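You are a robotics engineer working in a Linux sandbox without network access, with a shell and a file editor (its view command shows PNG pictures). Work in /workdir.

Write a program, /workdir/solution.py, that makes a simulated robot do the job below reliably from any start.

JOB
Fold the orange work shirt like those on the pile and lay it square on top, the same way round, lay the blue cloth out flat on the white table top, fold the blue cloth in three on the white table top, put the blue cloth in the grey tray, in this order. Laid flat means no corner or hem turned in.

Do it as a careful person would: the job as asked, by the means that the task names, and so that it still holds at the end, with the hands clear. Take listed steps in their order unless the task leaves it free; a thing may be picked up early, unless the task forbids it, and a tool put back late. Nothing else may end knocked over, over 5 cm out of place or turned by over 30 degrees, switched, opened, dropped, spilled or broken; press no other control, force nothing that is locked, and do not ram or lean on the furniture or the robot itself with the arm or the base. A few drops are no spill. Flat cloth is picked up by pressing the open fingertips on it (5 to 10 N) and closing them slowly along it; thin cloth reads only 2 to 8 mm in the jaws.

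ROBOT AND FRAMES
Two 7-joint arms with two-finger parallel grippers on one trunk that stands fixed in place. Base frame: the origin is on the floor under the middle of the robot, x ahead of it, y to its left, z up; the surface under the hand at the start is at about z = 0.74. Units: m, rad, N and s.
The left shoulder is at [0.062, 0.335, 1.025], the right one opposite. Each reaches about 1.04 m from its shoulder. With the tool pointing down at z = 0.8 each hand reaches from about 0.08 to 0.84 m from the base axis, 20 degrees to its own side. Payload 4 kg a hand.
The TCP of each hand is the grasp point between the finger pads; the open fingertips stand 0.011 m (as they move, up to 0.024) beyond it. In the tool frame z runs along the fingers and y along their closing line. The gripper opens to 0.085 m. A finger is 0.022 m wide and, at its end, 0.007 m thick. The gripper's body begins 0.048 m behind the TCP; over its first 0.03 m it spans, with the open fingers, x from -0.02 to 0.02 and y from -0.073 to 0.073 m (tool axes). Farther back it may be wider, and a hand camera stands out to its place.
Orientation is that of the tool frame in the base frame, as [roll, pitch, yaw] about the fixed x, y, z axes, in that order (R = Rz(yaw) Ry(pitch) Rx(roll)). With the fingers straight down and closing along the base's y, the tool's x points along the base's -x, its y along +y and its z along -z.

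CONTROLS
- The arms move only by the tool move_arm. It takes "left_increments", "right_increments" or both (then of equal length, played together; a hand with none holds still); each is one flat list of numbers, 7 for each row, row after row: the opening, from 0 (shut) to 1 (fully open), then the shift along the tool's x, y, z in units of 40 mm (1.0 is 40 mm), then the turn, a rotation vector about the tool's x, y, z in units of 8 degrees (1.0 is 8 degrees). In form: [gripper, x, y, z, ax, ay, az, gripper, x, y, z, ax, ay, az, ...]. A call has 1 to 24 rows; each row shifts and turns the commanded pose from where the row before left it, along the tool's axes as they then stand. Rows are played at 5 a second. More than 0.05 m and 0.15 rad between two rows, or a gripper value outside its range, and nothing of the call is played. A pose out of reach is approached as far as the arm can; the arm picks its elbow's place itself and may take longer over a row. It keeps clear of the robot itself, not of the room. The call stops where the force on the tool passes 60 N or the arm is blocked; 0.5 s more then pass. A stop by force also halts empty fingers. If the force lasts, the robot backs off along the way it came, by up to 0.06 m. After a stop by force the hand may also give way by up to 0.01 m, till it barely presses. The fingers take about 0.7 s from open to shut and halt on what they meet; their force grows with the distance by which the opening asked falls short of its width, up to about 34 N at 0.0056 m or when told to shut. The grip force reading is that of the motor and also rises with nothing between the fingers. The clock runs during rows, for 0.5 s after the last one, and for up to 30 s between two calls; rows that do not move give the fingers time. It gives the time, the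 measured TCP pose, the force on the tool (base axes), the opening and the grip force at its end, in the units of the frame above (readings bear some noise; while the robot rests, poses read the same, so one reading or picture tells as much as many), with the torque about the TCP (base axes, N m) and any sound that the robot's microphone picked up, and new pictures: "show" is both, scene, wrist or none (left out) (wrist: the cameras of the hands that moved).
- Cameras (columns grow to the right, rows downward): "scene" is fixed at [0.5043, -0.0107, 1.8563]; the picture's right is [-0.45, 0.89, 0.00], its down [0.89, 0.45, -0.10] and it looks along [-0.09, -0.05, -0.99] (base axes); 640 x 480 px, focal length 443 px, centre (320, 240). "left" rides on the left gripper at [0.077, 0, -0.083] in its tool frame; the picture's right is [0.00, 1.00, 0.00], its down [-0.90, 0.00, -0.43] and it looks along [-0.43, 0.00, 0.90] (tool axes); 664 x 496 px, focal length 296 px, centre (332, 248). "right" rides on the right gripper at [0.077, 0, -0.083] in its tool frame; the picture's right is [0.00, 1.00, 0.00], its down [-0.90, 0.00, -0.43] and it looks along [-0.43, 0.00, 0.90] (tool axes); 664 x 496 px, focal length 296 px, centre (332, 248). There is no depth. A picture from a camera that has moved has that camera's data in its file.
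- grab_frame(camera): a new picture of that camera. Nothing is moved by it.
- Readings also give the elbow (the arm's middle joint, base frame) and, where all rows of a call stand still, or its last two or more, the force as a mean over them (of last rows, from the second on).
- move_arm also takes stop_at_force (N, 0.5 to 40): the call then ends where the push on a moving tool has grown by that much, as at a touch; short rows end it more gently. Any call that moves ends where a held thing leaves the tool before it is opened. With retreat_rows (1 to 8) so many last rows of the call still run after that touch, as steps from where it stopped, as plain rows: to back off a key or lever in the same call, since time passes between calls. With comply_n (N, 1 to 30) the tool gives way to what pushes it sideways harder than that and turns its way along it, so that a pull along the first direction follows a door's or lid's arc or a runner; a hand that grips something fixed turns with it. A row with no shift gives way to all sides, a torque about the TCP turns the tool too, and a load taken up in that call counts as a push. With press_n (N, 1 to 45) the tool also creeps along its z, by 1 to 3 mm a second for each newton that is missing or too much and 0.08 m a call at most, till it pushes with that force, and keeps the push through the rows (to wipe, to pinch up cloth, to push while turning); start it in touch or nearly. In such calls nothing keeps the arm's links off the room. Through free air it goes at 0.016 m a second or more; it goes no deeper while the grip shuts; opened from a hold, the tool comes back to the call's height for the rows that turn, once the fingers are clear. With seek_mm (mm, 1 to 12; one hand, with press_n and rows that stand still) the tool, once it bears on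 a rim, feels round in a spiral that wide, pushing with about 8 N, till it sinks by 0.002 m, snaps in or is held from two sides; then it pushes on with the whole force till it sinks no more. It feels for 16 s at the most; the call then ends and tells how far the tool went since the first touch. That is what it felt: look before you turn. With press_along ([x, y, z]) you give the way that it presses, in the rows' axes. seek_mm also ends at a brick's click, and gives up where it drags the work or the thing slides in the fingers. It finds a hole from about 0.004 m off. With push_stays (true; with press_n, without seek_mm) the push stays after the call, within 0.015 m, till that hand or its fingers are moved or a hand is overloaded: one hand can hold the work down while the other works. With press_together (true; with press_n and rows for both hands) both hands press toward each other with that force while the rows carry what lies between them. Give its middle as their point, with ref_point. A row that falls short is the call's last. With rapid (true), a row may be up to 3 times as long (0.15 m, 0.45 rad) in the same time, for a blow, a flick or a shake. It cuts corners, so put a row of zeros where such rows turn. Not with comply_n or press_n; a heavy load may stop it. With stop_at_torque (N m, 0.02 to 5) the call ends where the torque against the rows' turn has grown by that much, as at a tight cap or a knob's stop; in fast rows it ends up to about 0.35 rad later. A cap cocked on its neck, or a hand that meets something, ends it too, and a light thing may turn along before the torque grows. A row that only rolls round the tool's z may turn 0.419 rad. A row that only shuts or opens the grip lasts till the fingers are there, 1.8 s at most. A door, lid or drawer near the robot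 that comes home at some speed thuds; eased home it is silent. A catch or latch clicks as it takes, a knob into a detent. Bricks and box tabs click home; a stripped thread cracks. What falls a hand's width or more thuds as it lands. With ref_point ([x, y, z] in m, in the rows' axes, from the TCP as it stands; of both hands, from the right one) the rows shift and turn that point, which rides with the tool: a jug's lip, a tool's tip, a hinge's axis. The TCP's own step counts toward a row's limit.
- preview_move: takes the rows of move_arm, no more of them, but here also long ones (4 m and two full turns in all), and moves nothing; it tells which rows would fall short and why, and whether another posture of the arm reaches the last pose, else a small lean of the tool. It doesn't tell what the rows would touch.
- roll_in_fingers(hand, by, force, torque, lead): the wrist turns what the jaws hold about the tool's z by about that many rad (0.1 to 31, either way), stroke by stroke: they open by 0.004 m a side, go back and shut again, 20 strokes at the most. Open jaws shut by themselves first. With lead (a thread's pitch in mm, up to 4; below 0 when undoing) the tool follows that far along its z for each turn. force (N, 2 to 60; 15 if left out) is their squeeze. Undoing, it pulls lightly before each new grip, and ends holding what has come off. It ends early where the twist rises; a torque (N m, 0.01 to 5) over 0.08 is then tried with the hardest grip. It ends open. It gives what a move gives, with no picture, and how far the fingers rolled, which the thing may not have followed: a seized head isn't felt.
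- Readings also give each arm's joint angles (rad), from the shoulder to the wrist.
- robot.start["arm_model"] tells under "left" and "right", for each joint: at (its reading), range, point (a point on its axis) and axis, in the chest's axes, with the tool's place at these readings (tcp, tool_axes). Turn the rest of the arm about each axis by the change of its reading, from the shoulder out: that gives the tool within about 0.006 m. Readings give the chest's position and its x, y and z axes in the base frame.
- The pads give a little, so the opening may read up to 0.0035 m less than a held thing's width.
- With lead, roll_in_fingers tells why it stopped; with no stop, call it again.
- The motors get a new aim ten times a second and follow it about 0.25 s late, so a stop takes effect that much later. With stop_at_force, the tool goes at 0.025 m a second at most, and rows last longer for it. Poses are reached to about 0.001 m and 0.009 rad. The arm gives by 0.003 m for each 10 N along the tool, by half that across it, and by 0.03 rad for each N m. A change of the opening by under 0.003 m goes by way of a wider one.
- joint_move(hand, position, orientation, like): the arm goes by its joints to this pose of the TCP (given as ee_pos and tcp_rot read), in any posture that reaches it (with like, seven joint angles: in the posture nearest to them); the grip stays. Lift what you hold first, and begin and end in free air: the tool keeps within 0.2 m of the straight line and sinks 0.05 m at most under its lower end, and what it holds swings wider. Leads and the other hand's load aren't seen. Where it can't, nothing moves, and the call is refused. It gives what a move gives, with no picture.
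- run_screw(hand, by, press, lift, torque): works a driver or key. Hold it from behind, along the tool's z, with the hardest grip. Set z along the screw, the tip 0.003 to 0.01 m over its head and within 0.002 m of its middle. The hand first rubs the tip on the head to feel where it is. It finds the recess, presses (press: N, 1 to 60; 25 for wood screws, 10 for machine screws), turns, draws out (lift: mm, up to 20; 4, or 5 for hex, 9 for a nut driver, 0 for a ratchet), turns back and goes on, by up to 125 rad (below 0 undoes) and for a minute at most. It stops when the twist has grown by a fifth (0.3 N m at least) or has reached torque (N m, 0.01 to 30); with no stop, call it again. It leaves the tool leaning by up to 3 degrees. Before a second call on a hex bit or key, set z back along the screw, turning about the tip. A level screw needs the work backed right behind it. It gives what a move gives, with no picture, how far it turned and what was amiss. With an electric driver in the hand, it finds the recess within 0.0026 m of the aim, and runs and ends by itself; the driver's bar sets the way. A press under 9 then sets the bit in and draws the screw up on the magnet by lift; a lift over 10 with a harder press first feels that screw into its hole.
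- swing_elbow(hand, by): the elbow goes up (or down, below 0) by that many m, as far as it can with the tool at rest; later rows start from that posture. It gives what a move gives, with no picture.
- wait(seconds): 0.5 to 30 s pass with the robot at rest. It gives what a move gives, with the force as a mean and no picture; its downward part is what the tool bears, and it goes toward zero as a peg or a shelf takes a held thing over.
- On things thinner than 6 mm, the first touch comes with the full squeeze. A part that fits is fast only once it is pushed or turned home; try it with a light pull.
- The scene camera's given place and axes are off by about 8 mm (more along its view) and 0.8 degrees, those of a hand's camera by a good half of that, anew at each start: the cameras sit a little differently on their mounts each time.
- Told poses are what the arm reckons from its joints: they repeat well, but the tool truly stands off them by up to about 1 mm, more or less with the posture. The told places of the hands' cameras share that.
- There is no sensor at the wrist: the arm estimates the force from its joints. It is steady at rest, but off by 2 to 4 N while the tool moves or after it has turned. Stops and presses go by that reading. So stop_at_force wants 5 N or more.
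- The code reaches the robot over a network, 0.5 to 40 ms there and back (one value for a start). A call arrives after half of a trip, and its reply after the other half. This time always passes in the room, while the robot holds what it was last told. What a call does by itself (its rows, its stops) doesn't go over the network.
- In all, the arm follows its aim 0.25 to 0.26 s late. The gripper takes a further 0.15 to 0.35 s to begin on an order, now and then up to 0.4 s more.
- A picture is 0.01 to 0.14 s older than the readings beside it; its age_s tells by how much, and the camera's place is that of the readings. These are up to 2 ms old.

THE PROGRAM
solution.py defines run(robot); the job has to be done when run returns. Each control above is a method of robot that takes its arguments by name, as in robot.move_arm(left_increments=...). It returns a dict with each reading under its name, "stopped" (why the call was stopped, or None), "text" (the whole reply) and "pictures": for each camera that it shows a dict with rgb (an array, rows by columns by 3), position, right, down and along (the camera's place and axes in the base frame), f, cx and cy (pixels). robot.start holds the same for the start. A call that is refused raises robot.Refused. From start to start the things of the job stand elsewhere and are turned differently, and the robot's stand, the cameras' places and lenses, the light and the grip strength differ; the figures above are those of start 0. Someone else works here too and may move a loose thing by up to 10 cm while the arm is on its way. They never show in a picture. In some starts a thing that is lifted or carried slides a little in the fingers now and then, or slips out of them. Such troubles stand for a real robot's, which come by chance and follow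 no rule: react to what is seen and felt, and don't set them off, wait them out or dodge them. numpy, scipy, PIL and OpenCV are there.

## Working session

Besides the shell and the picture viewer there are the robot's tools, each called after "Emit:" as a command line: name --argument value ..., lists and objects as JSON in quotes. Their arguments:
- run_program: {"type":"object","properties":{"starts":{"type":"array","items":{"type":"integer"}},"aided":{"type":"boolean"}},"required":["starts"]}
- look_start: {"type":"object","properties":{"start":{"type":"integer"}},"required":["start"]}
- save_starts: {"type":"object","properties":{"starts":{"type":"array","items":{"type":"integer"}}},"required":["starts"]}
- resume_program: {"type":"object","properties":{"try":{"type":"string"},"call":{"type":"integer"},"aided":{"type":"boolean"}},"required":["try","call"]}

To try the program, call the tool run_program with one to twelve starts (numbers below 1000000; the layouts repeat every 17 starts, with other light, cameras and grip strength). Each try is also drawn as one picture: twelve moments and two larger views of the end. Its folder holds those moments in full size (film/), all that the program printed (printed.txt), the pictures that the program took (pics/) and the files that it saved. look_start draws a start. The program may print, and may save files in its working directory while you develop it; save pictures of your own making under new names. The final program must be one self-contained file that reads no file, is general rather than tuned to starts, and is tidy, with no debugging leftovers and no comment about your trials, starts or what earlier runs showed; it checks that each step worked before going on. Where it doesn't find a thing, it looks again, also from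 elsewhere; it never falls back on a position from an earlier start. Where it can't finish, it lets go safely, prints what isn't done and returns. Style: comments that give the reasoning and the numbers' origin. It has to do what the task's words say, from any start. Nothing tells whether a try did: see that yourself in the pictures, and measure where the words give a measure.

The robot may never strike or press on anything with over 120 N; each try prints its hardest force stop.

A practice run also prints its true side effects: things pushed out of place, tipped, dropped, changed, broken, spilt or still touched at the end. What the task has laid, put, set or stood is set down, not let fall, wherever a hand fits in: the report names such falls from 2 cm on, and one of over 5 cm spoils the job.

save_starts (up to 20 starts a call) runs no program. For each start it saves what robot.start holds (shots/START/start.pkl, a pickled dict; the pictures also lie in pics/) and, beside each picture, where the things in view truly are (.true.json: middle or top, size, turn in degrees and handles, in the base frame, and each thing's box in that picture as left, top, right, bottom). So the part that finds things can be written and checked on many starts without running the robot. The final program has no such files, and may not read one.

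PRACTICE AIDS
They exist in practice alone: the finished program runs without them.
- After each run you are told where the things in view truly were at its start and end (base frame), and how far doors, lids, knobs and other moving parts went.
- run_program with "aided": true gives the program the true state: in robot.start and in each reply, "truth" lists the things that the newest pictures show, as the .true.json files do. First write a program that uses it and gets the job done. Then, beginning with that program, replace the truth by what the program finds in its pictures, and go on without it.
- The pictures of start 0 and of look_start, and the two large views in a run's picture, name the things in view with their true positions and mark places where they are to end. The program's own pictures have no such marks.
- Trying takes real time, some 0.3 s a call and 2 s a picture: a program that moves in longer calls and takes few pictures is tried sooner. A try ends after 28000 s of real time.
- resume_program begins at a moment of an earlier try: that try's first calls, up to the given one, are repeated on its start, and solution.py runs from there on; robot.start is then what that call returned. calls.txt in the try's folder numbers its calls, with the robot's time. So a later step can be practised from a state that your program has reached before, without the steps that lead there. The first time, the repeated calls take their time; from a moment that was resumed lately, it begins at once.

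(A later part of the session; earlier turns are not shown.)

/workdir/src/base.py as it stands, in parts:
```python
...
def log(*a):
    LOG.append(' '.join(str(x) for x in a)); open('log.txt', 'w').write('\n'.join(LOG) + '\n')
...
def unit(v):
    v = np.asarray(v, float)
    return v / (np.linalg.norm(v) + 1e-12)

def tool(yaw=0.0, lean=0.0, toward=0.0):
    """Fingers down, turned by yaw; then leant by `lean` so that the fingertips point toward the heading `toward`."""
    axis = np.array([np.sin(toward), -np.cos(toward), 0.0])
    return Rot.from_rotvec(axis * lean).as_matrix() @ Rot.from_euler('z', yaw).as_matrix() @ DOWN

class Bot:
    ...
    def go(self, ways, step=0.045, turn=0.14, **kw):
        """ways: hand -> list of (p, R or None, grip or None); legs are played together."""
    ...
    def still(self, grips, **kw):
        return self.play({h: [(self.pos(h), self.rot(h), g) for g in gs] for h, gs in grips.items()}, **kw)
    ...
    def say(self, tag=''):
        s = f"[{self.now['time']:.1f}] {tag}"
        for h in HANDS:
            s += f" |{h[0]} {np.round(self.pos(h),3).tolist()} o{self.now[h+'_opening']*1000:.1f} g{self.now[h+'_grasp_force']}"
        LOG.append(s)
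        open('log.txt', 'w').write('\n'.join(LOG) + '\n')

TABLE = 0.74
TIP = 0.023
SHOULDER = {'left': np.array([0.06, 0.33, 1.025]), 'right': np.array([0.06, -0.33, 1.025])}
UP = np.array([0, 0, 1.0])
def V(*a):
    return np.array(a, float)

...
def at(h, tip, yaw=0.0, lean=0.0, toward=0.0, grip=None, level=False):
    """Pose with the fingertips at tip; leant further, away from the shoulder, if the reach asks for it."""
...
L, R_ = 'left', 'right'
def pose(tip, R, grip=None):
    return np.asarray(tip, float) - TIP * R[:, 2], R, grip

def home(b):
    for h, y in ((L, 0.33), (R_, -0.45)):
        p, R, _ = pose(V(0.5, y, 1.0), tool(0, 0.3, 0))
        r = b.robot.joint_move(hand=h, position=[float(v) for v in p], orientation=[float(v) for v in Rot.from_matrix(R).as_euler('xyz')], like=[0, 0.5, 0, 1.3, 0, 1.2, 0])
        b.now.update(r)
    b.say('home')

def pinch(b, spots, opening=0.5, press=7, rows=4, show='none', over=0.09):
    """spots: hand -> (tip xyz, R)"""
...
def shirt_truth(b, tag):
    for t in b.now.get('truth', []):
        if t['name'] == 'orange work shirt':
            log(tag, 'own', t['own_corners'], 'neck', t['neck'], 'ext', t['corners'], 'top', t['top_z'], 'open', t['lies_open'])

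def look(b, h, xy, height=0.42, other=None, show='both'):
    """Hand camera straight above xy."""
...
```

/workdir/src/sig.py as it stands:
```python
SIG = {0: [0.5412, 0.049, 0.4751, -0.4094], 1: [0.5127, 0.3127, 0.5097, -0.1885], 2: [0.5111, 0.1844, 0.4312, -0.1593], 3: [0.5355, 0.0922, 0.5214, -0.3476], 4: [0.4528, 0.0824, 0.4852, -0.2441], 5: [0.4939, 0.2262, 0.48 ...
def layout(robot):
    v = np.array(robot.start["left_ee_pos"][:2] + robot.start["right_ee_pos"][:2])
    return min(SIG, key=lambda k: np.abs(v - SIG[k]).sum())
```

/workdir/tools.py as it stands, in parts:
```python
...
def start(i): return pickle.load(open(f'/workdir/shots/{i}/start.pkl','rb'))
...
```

View /workdir/tmp/m.jpg

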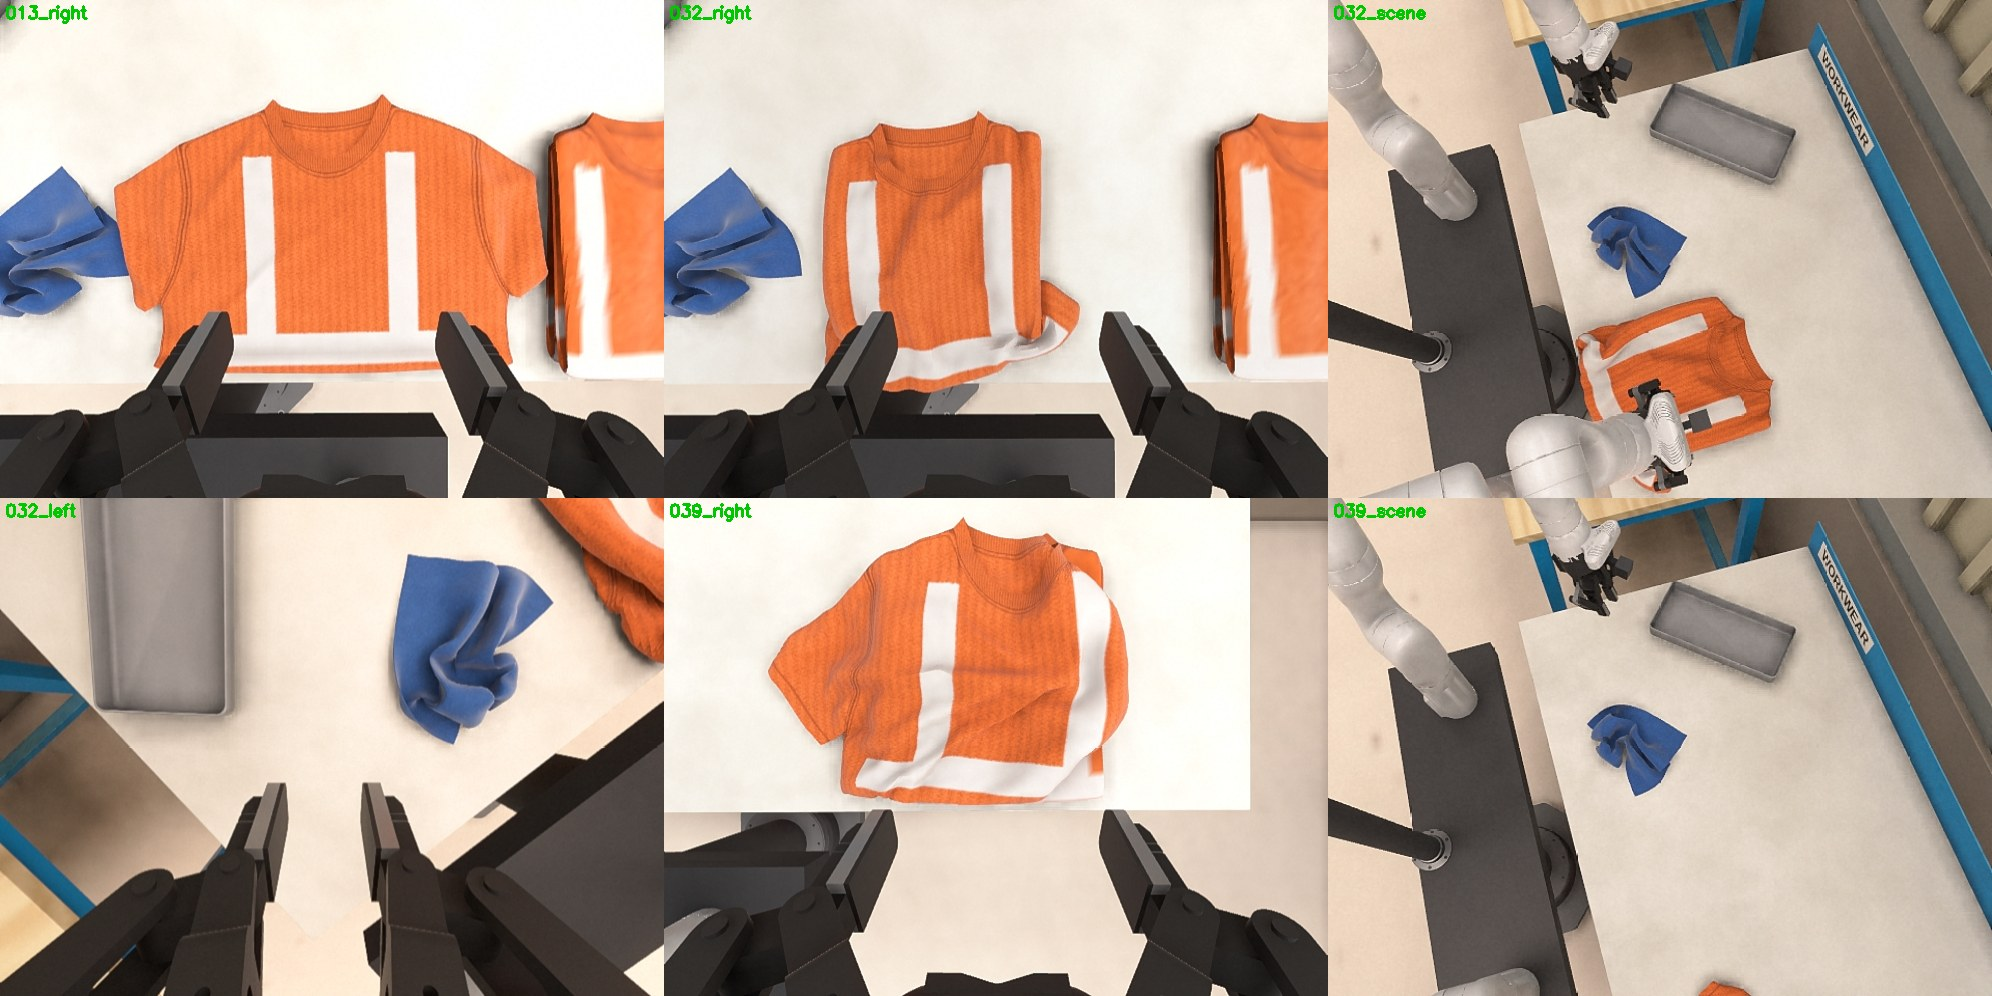

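```bash
cd /workdir && cat > src/e5.py <<'EOF'
Z = TABLE; Y = V(0, 1, 0); X = V(1, 0, 0); H = np.pi / 2
def pile_truth(b, tag):
    for t in b.now.get('truth', []):
        if 'pile' in t['name'] or 'folded' in t['name']:
            log(tag, {k: v for k, v in t.items() if k in ('name', 'top', 'middle', 'turn')})

def side_fold(b, near, far, n, path, opening, leanL):
    RL = at(L, near, 0, leanL, 0, level=True)[1]; RR = tool(0, 0.2, 0)
    pinch(b, {L: (near, RL), R_: (far, RR)}, show='wrist', opening=opening)
    for leg in path:
        b.go({L: [pose(near + n * s + UP * z, RL) for s, z in leg], R_: [pose(far + n * s + UP * z, RR) for s, z in leg]}, step=0.03, show='both')
        b.say('leg')
    b.still({L: [0.35], R_: [0.35]})

def half(b, x, yl, yr, lift, opening, xf, extra=0.03):
    pinch(b, {L: (V(x, yl, Z), tool(-H, 0.6, -H)), R_: (V(x, yr, Z), tool(-H))}, opening=opening)
    def seq(ws, **kw):
        b.go({L: [at(L, V(a, yl, Z + z), -H, 0.6, -H) for a, z in ws], R_: [at(R_, V(a, yr, Z + z), -H) for a, z in ws]}, **kw); b.say('seq')
    top = xf + lift + extra
    seq([(x + 0.3 * (top - x), lift * 0.55), (top, lift)], step=0.03)
    seq([(top - 0.04, lift - 0.02), (xf + 0.05, 0.05), (xf, 0.022)], step=0.03)
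    b.still({L: [0.4], R_: [0.4]})

def tilt(R, a):
    return Rot.from_rotvec(-Y * a).as_matrix() @ R

def fit(h, tip, R0, grip=None):
    out = tip - SHOULDER[h]
    axis = unit(np.cross(-UP, out))
    span = lambda R: np.linalg.norm(tip - (0.31 + TIP) * R[:, 2] - SHOULDER[h])
    sign = -1 if span(R0) < 0.27 else 1
    for a in np.arange(0, 1.5, 0.02):
        R = Rot.from_rotvec(axis * a * sign).as_matrix() @ R0
        if 0.27 <= span(R) <= 0.72:
            break
    return tip - TIP * R[:, 2], R, grip

def run(robot):
    b = Bot(robot)
    T = {t['name']: t for t in robot.start['truth']}
    sh = T['orange work shirt']; hx = sh['own_corners'][0][0]; cy = sh['neck'][1]
    k = layout(robot)
    var, op = {0: ('A', .6), 3: ('B', .5), 2: ('C', .7), 5: ('D', .6), 1: ('E', .5)}[k]
    log(k, var, op)
    t0 = time.time()
    park = pose(V(0.45, 0.3, 1.0), tool(-0.7, 0.3, -0.7))
    home(b)
    shift = 0.135; c = cy + shift; xf = 0.37
    left_path = [[(0.03, 0.08), (0.12, 0.24)], [(0.10, 0.20), (-0.06, 0.035), (-shift + 0.01, 0.015)]]
    right_path = [[(0.07, 0.08), (0.22, 0.24)], [(0.2, 0.20), (0.04, 0.04), (0.005, 0.015)]]
    half(b, hx + 0.33, cy + 0.2, cy - 0.2, 0.36, 0.5, xf)
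    side_fold(b, V(xf + 0.02, cy + 0.143, Z), V(xf + 0.285, cy + 0.143, Z), -Y, left_path, op, 0.0)
    look(b, R_, (xf + 0.13, c - 0.05), other=park); shirt_truth(b, 'left')
    side_fold(b, V(xf + 0.02, c - 0.143, Z), V(xf + 0.285, c - 0.143, Z), Y, right_path, op, 0.0)
    look(b, R_, (xf + 0.13, c - 0.1), other=park); shirt_truth(b, 'sides')
    # pile
    px, py = hx + 0.168, cy - 0.44
    py2 = c - 0.143 - 0.025 - 0.143
    P = lambda y, z, lean=0.0: at(R_, V(px, y, Z + z), -H, lean, -H, 1.0, level=True)
    b.go({R_: [P(py - 0.18, 0.12), P(py - 0.18, 0.018)]}, show='wrist'); b.say('behind')
    b.go({R_: [P(py - 0.15, 0.018), P(py2 - 0.143 - 0.011, 0.018)]}, step=0.025, show='wrist'); b.say('pushed')
    b.go({R_: [P(py2 - 0.17, 0.018)]})
    look(b, R_, (px - 0.03, py2)); pile_truth(b, 'pushed')
    pn, pf = hx - 0.027, hx + 0.345
    if var in 'ABE':
        d = {'A': 0.07, 'B': 0.085, 'E': 0.04}[var]
        sc = {'A': 0.25, 'B': 0.0, 'E': 0.25}[var]
        x0 = xf + {'A': 0.005, 'B': 0.02, 'E': 0.005}[var]
        RL, RR = tilt(tool(-H, 0.8, -H), sc), tilt(tool(-H, 0.0, -H), sc)
        w = 0.143 - d
        pinch(b, {L: (V(x0, c + w, Z), RL), R_: (V(x0, c - w, Z), RR)}, opening=0.8, show='wrist')
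        def seq(ws, **kw):
            b.go({L: [fit(L, V(a, y + w, Z + z), RL) for a, y, z in ws], R_: [fit(R_, V(a, y - w, Z + z), RR) for a, y, z in ws]}, step=0.03, show='both'); b.say('seq')
        seq([(xf + 0.05, c, 0.17), (xf + 0.2, c, 0.33), (xf + 0.27, c, 0.43)])
        seq([(pf + 0.02, py2, 0.43), (pf + 0.02, py2, 0.39)])
        seq([(pf - 0.02, py2, 0.36), (pn + 0.06, py2, 0.1), (pn + 0.01, py2, 0.06)])
    else:
        if var == 'C':
            w = 0.11; RL, RR = tool(-H, 0.8, -H), tool(-H); x0 = xf + 0.315
        else:
            w = 0.135; RL, RR = tool(0, 0.5, -H), tool(0, 0.5, H); x0 = xf + 0.3
        pinch(b, {L: (V(x0, c + w, Z), RL), R_: (V(x0, c - w, Z), RR)}, opening=0.8, show='wrist')
        def seq(ws, **kw):
            b.go({L: [fit(L, V(a, y + w, Z + z), RL) for a, y, z in ws], R_: [fit(R_, V(a, y - w, Z + z), RR) for a, y, z in ws]}, step=0.03, show='both'); b.say('seq')
        seq([(x0 - 0.05, c, 0.16), (x0 - 0.2, c, 0.29), (x0 - 0.27, c, 0.39)])
        seq([(pn, py2, 0.39), (pn, py2, 0.35)])
        seq([(pn + 0.03, py2, 0.32), (pn + x0 - xf - 0.05, py2, 0.1), (pn + x0 - xf, py2, 0.06)])
    b.still({L: [0.5], R_: [0.5]})
    look(b, R_, (px - 0.03, py2), other=park); shirt_truth(b, 'pile'); pile_truth(b, 'laid')
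    b.go({R_: [P(py2 + 0.19, 0.15, 0.5), P(py2 + 0.19, 0.015, 0.5)]}, show='wrist')
    b.go({R_: [P(py + 0.146, 0.015, 0.5)]}, step=0.025, show='wrist'); b.say('back')
    b.go({R_: [P(py + 0.18, 0.02, 0.5)]})
    look(b, R_, (px - 0.03, py)); shirt_truth(b, 'back'); pile_truth(b, 'back')
    log('real', time.time() - t0)
EOF
cat src/base.py src/sig.py src/e5.py > solution.py && python -c "
from tools import *
import json
for t in json.load(open('shots/3/pics/000_right.true.json')) if os.path.exists('shots/3/pics/000_right.true.json') else []: print(t)
"; ls shots/3 shots/3/pics
```

```text
time_s
things
shots/3:
pics
start.pkl

shots/3/pics:
000_left.json
000_left.png
000_left.true.json
000_right.json
000_right.png
000_right.true.json
000_scene.json
000_scene.png
000_scene.true.json
```

Emit:
run_program --starts '[0,3,2,5,1]' --aided true

```text
start 0: the program ran to its end; ended at 124 s after 38 calls; force stops 0; side effects: wash pile was pushed out of place; picture: runs/007_start0/film.png
truly, at the start (base frame, m): orange work shirt middle [0.645, -0.35, 0.742], its own corners (two of the hem, then the upper outer ends) [[0.278, -0.101, 0.742], [0.278, -0.599, 0.742], [0.827, -0.712, 0.741], [0.827, 0.012, 0.741]], the middle of its top edge [0.959, -0.35, 0.742], 100% lying open; blue cloth middle [0.419, 0.057, 0.753], its own corners [[0.337, 0.132, 0.742], [0.384, 0.055, 0.741], [0.396, -0.066, 0.741], [0.552, 0.037, 0.741]], 43% lying open; white table top top [0.63, -0.35, 0.74], turned -90.0 degrees; wash tray top [0.561, 0.265, 0.744], turned 2.0 degrees; grey tray middle [0.561, 0.265, 0.757], turned 2.0 degrees
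truly, at the end (base frame, m): orange work shirt middle [0.626, -0.448, 0.788], its own corners (two of the hem, then the upper outer ends) [[0.685, -0.438, 0.741], [0.644, -0.521, 0.742], [0.57, -0.54, 0.773], [0.604, -0.413, 0.762]], the middle of its top edge [0.637, -0.485, 0.763], 14% lying open; blue cloth middle [0.419, 0.057, 0.753], its own corners [[0.337, 0.132, 0.742], [0.384, 0.055, 0.741], [0.396, -0.066, 0.741], [0.552, 0.037, 0.741]], 43% lying open; wash tray top [0.561, 0.265, 0.744], turned 2.0 degrees; folded orange work shirt middle [0.445, -0.519, 0.761], turned -95.0 degrees; folded orange work shirt middle [0.449, -0.758, 0.749], turned -91.0 degrees

start 3: the program ran to its end; ended at 140 s after 38 calls; force stops 0; side effects: wash pile was pushed out of place; wash pile is still touched; wash shirt is still touched; picture: runs/007_start3/film.png
truly, at the start (base frame, m): orange work shirt middle [0.645, -0.3, 0.742], its own corners (two of the hem, then the upper outer ends) [[0.278, -0.051, 0.742], [0.278, -0.549, 0.742], [0.827, -0.662, 0.741], [0.827, 0.062, 0.741]], the middle of its top edge [0.959, -0.3, 0.742], 100% lying open; blue cloth middle [0.419, 0.107, 0.753], its own corners [[0.337, 0.182, 0.742], [0.384, 0.105, 0.741], [0.396, -0.016, 0.741], [0.552, 0.087, 0.741]], 43% lying open; white table top top [0.63, -0.3, 0.74], turned -90.0 degrees; wash tray top [0.714, 0.315, 0.744], turned 138.0 degrees; grey tray middle [0.714, 0.315, 0.757], turned 138.0 degrees
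truly, at the end (base frame, m): orange work shirt middle [0.389, -0.674, 0.802], its own corners (two of the hem, then the upper outer ends) [[0.5, -0.612, 0.776], [0.459, -0.616, 0.777], [0.478, -0.685, 0.785], [0.488, -0.56, 0.768]], the middle of its top edge [0.564, -0.685, 0.792], 23% lying open; blue cloth middle [0.419, 0.107, 0.753], its own corners [[0.337, 0.182, 0.742], [0.384, 0.105, 0.741], [0.396, -0.016, 0.741], [0.552, 0.087, 0.741]], 43% lying open; white table top top [0.63, -0.3, 0.74], turned -90.0 degrees; wash tray top [0.714, 0.315, 0.744], turned 138.0 degrees; folded orange work shirt middle [0.438, -0.639, 0.768], turned -88.0 degrees; grey tray middle [0.714, 0.315, 0.757], turned 138.0 degrees

start 2: the program ran to its end; ended at 151 s after 38 calls; force stops 1, the hardest at 60 N; side effects: wash pile was pushed out of place; picture: runs/007_start2/film.png
truly, at the start (base frame, m): orange work shirt middle [0.595, -0.25, 0.742], its own corners (two of the hem, then the upper outer ends) [[0.228, -0.001, 0.742], [0.228, -0.499, 0.742], [0.777, -0.612, 0.741], [0.777, 0.112, 0.741]], the middle of its top edge [0.909, -0.25, 0.742], 100% lying open; blue cloth middle [0.369, 0.157, 0.753], its own corners [[0.287, 0.232, 0.742], [0.334, 0.155, 0.741], [0.346, 0.034, 0.741], [0.502, 0.137, 0.741]], 43% lying open; white table top top [0.58, -0.25, 0.74], turned -90.0 degrees; wash tray top [0.591, 0.444, 0.744], turned -172.0 degrees; grey tray middle [0.591, 0.444, 0.757], turned -172.0 degrees
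truly, at the end (base frame, m): orange work shirt middle [0.328, -0.585, 0.796], its own corners (two of the hem, then the upper outer ends) [[0.494, -0.411, 0.768], [0.48, -0.521, 0.787], [0.273, -0.66, 0.781], [0.348, -0.594, 0.816]], the middle of its top edge [0.501, -0.659, 0.769], 20% lying open; blue cloth middle [0.369, 0.157, 0.753], its own corners [[0.287, 0.232, 0.742], [0.334, 0.155, 0.741], [0.346, 0.034, 0.741], [0.502, 0.137, 0.741]], 43% lying open; white table top top [0.58, -0.25, 0.74], turned -90.0 degrees; wash tray top [0.591, 0.444, 0.744], turned -172.0 degrees; folded orange work shirt middle [0.407, -0.716, 0.749], turned -91.0 degrees; grey tray middle [0.591, 0.444, 0.757], turned -172.0 degrees; folded orange work shirt middle [0.382, -0.457, 0.76], turned -91.0 degrees

start 5: the program ran to its end; ended at 147 s after 38 calls; force stops 0; side effects: wash pile was pushed out of place; picture: runs/007_start5/film.png
truly, at the start (base frame, m): orange work shirt middle [0.595, -0.2, 0.742], its own corners (two of the hem, then the upper outer ends) [[0.228, 0.049, 0.742], [0.228, -0.449, 0.742], [0.777, -0.562, 0.741], [0.777, 0.162, 0.741]], the middle of its top edge [0.909, -0.2, 0.742], 100% lying open; blue cloth middle [0.369, 0.207, 0.753], its own corners [[0.287, 0.282, 0.742], [0.334, 0.205, 0.741], [0.346, 0.084, 0.741], [0.502, 0.187, 0.741]], 43% lying open; white table top top [0.58, -0.2, 0.74], turned -90.0 degrees; wash tray top [0.64, 0.294, 0.744], turned -1.0 degrees; grey tray middle [0.64, 0.294, 0.757], turned -1.0 degrees
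truly, at the end (base frame, m): orange work shirt middle [0.282, -0.676, 0.79], its own corners (two of the hem, then the upper outer ends) [[0.272, -0.666, 0.761], [0.352, -0.7, 0.762], [0.223, -0.688, 0.763], [0.282, -0.62, 0.784]], the middle of its top edge [0.494, -0.675, 0.795], 17% lying open; blue cloth middle [0.369, 0.207, 0.753], its own corners [[0.287, 0.282, 0.742], [0.334, 0.205, 0.741], [0.346, 0.084, 0.741], [0.502, 0.187, 0.741]], 43% lying open; white table top top [0.58, -0.2, 0.74], turned -90.0 degrees; wash tray top [0.64, 0.294, 0.744], turned -1.0 degrees; folded orange work shirt middle [0.381, -0.561, 0.771], turned -95.0 degrees; folded orange work shirt middle [0.404, -0.643, 0.749], turned -91.0 degrees; grey tray middle [0.64, 0.294, 0.757], turned -1.0 degrees

start 1: the program ran to its end; ended at 141 s after 38 calls; force stops 0; side effects: wash pile was pushed out of place; picture: runs/007_start1/film.png
truly, at the start (base frame, m): orange work shirt middle [0.645, -0.15, 0.742], its own corners (two of the hem, then the upper outer ends) [[0.278, 0.099, 0.742], [0.278, -0.399, 0.742], [0.827, -0.512, 0.741], [0.827, 0.212, 0.741]], the middle of its top edge [0.959, -0.15, 0.742], 100% lying open; blue cloth middle [0.418, 0.257, 0.754], its own corners [[0.337, 0.332, 0.742], [0.384, 0.255, 0.741], [0.396, 0.134, 0.741], [0.492, 0.234, 0.787]], 39% lying open; white table top top [0.63, -0.15, 0.74], turned -90.0 degrees; wash tray top [0.58, 0.33, 0.744], turned -90.0 degrees; grey tray middle [0.58, 0.33, 0.757], turned -90.0 degrees
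truly, at the end (base frame, m): orange work shirt middle [0.394, -0.49, 0.786], its own corners (two of the hem, then the upper outer ends) [[0.522, -0.453, 0.781], [0.522, -0.56, 0.773], [0.486, -0.537, 0.768], [0.472, -0.455, 0.783]], the middle of its top edge [0.563, -0.5, 0.787], 25% lying open; blue cloth middle [0.417, 0.257, 0.754], its own corners [[0.337, 0.332, 0.742], [0.384, 0.255, 0.741], [0.393, 0.134, 0.741], [0.492, 0.234, 0.787]], 40% lying open; white table top top [0.63, -0.15, 0.74], turned -90.0 degrees; wash tray top [0.58, 0.33, 0.744], turned -90.0 degrees; folded orange work shirt middle [0.455, -0.592, 0.749], turned -90.0 degrees; grey tray middle [0.58, 0.33, 0.757], turned -90.0 degrees; folded orange work shirt middle [0.433, -0.396, 0.764], turned -91.0 degrees
```

```bash
cd /workdir && cut -c1-330 runs/007_start1/log.txt; ls runs/007_start1/pics | grep png | tr '\n' ' '
```

```text
1 E 0.5
[15.1] home |l [0.493, 0.33, 1.022] o85.1 g0.2 |r [0.493, -0.45, 1.022] o85.1 g0.0
[22.5] pinched |l [0.609, 0.061, 0.767] o4.0 g23.1 |r [0.608, -0.352, 0.767] o43.2 g0.0
[26.7] pinched |l [0.609, 0.061, 0.767] o4.0 g22.8 |r [0.609, -0.351, 0.766] o4.3 g23.0
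[30.2] seq |l [0.755, 0.064, 1.11] o3.6 g23.1 |r [0.752, -0.349, 1.121] o4.0 g22.7
[34.3] seq |l [0.371, 0.064, 0.78] o3.6 g23.1 |r [0.372, -0.351, 0.783] o4.0 g22.7
[43.2] pinched |l [0.391, -0.008, 0.768] o7.6 g21.1 |r [0.652, -0.007, 0.768] o43.2 g0.9
[46.9] pinched |l [0.391, -0.008, 0.768] o7.6 g20.6 |r [0.652, -0.009, 0.77] o6.8 g14.9
SHORT 0.052 None ['left hand out of reach, approached as far as the arm can: row 9 (row 9: the arm would meet the other arm; short by 0.022 m and 0.0 rad)', "left joints allow a turn about the tool's z of: [4.538, -2.618]", "right joints allow a turn about the tool's z of: [0.698, -3.84]"] [0.826, 0.644, -0.171, 1.246, 0.106, 1.
[50.6] leg |l [0.39, -0.104, 0.957] o7.2 g20.5 |r [0.649, -0.112, 0.978] o6.5 g14.3
[54.0] leg |l [0.389, 0.118, 0.779] o7.2 g19.9 |r [0.65, 0.118, 0.778] o6.5 g14.7
left own [[0.667, 0.038, 0.747], [0.646, -0.247, 0.743], [0.568, -0.357, 0.741], [0.573, -0.011, 0.748]] neck [0.707, -0.006, 0.742] ext [[0.688, 0.13, 0.753], [0.369, 0.128, 0.773], [0.366, -0.254, 0.746], [0.589, -0.34, 0.744]] top 0.784 open 0.43
[70.7] pinched |l [0.39, -0.159, 0.768] o6.8 g11.2 |r [0.65, -0.16, 0.769] o42.8 g0.0
[74.2] pinched |l [0.39, -0.159, 0.768] o6.8 g11.6 |r [0.65, -0.159, 0.769] o6.5 g13.0
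[77.9] leg |l [0.389, 0.063, 0.998] o6.5 g9.7 |r [0.651, 0.061, 1.002] o6.5 g12.6
[80.9] leg |l [0.391, -0.154, 0.78] o6.8 g9.7 |r [0.65, -0.154, 0.779] o6.5 g12.4
sides own [[0.666, 0.036, 0.741], [0.668, -0.093, 0.741], [0.584, 0.014, 0.756], [0.571, -0.018, 0.741]] neck [0.704, -0.018, 0.742] ext [[0.68, 0.137, 0.747], [0.362, 0.113, 0.77], [0.369, -0.165, 0.769], [0.687, -0.166, 0.763]] top 0.788 open 0.31
[90.1] behind |l [0.446, 0.304, 1.021] o29.5 g0.0 |r [0.447, -0.771, 0.78] o85.1 g0.0
[93.4] pushed |l [0.446, 0.304, 1.021] o29.5 g0.1 |r [0.446, -0.479, 0.782] o85.1 g0.1
pushed {'name': 'folded orange work shirt'}
pushed {'name': 'folded orange work shirt'}
[104.6] pinched |l [0.373, 0.105, 0.773] o11.5 g22.2 |r [0.369, -0.118, 0.776] o68.4 g0.1
[110.0] pinched |l [0.372, 0.105, 0.772] o11.5 g23.1 |r [0.37, -0.117, 0.768] o5.9 g14.0
SHORT 0.01 None ["left joints allow a turn about the tool's z of: [2.094, -4.712]", "right joints allow a turn about the tool's z of: [1.222, -5.061]"] [-0.435, 0.73, -1.073, 1.005, -0.049, 1.223, 1.339] [0.426, 0.665, 0.099, 0.468, 0.021, 1.784, -1.918]
[115.1] seq |l [0.64, 0.104, 1.176] o8.5 g15.6 |r [0.636, -0.116, 1.188] o4.0 g22.4
[119.0] seq |l [0.64, -0.206, 1.146] o8.5 g15.9 |r [0.637, -0.43, 1.153] o4.0 g23.1
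[123.4] seq |l [0.258, -0.205, 0.816] o8.5 g15.8 |r [0.262, -0.431, 0.822] o4.0 g23.2
pile own [[0.532, -0.236, 0.765], [0.547, -0.436, 0.781], [0.493, -0.476, 0.775], [0.483, -0.248, 0.765]] neck [0.575, -0.313, 0.771] ext [[0.506, -0.116, 0.751], [0.229, -0.193, 0.794], [0.307, -0.541, 0.762], [0.556, -0.494, 0.792]] top 0.812 open 0.36
laid {'name': 'folded orange work shirt'}
laid {'name': 'folded orange work shirt'}
SHORT 0.016 None ["right joints allow a turn about the tool's z of: [2.443, -5.934]"] [-0.785, 0.127, -0.749, 1.895, -0.148, 0.937, 0.833] [-0.021, 0.696, -0.19, 2.044, 0.995, 0.752, -2.566]
[136.1] back |l [0.446, 0.304, 1.02] o42.5 g0.0 |r [0.45, -0.43, 0.79] o88.0 g1.1
SHORT 0.01 None ["right joints allow a turn about the tool's z of: [2.443, -5.934]"] [-0.785, 0.127, -0.749, 1.895, -0.148, 0.937, 0.833] [0.051, 0.71, -0.192, 2.04, 0.974, 0.778, -2.62]
SHORT 0.023 None ["right joints allow a turn about the tool's z of: [4.189, -3.491]"] [-0.785, 0.129, -0.749, 1.895, -0.148, 0.937, 0.833] [-2.014, 0.419, -1.457, 1.89, 0.211, 0.853, 0.532]
back own [[0.522, -0.453, 0.781], [0.522, -0.56, 0.773], [0.486, -0.537, 0.768], [0.472, -0.455, 0.783]] neck [0.563, -0.5, 0.787] ext [[0.518, -0.373, 0.773], [0.246, -0.354, 0.8], [0.228, -0.582, 0.76], [0.557, -0.609, 0.788]] top 0.841 open 0.25
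back {'name': 'folded orange work shirt'}
back {'name': 'folded orange work shirt'}
real 1349.3502287864685
000_left.png 000_right.png 000_scene.png 015_left.png 017_right.png 018_left.png 018_right.png 018_scene.png 019_left.png 019_right.png 019_scene.png 021_left.png 021_right.png 021_scene.png 023_left.png 025_right.png 026_left.png 026_right.png 026_scene.png 027_left.png 027_right.png 027_scene.png 029_left.png 029_right.png 029_scene.png 030_right.png 031_right.png 034_right.png 034_scene.png 036_left.png 038_right.png 039_left.png 039_right.png 039_scene.png 040_left.png 040_right.png 040_scene.png 041_left.png 041_right.png 041_scene.png 043_left.png 043_right.png 043_scene.png 044_right.png 045_right.png 048_right.png 048_scene.png 
```

```bash
cd /workdir && F=""; for s in 0 3 2 5 1; do for n in 021 029 043; do F="$F runs/007_start$s/pics/${n}_right.png"; done; done; python - $F <<'EOF'
import sys,cv2,numpy as np
fs=sys.argv[1:]
ims=[]
for f in fs:
    im=cv2.imread(f)
    im=im[20:420,110:550].copy() if im is not None else np.zeros((400,440,3),'u1')
    cv2.putText(im,f.split('/')[1][4:]+' '+f.split('/')[-1][:3],(5,18),0,0.55,(0,160,0),2); ims.append(cv2.resize(im,(385,350),interpolation=cv2.INTER_AREA))
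cv2.imwrite('tmp/m.jpg',np.hstack([np.vstack(ims[i:i+3]) for i in range(0,len(ims),3)]),[1,88])
EOF
```

```text
[ WARN:0@0.052] global loadsave.cpp:275 findDecoder imread_('runs/007_start0/pics/043_right.png'): can't open/read file: check file path/integrity
[ WARN:0@0.066] global loadsave.cpp:275 findDecoder imread_('runs/007_start3/pics/029_right.png'): can't open/read file: check file path/integrity
[ WARN:0@0.067] global loadsave.cpp:275 findDecoder imread_('runs/007_start3/pics/043_right.png'): can't open/read file: check file path/integrity
[ WARN:0@0.068] global loadsave.cpp:275 findDecoder imread_('runs/007_start2/pics/021_right.png'): can't open/read file: check file path/integrity
[ WARN:0@0.093] global loadsave.cpp:275 findDecoder imread_('runs/007_start5/pics/021_right.png'): can't open/read file: check file path/integrity
```

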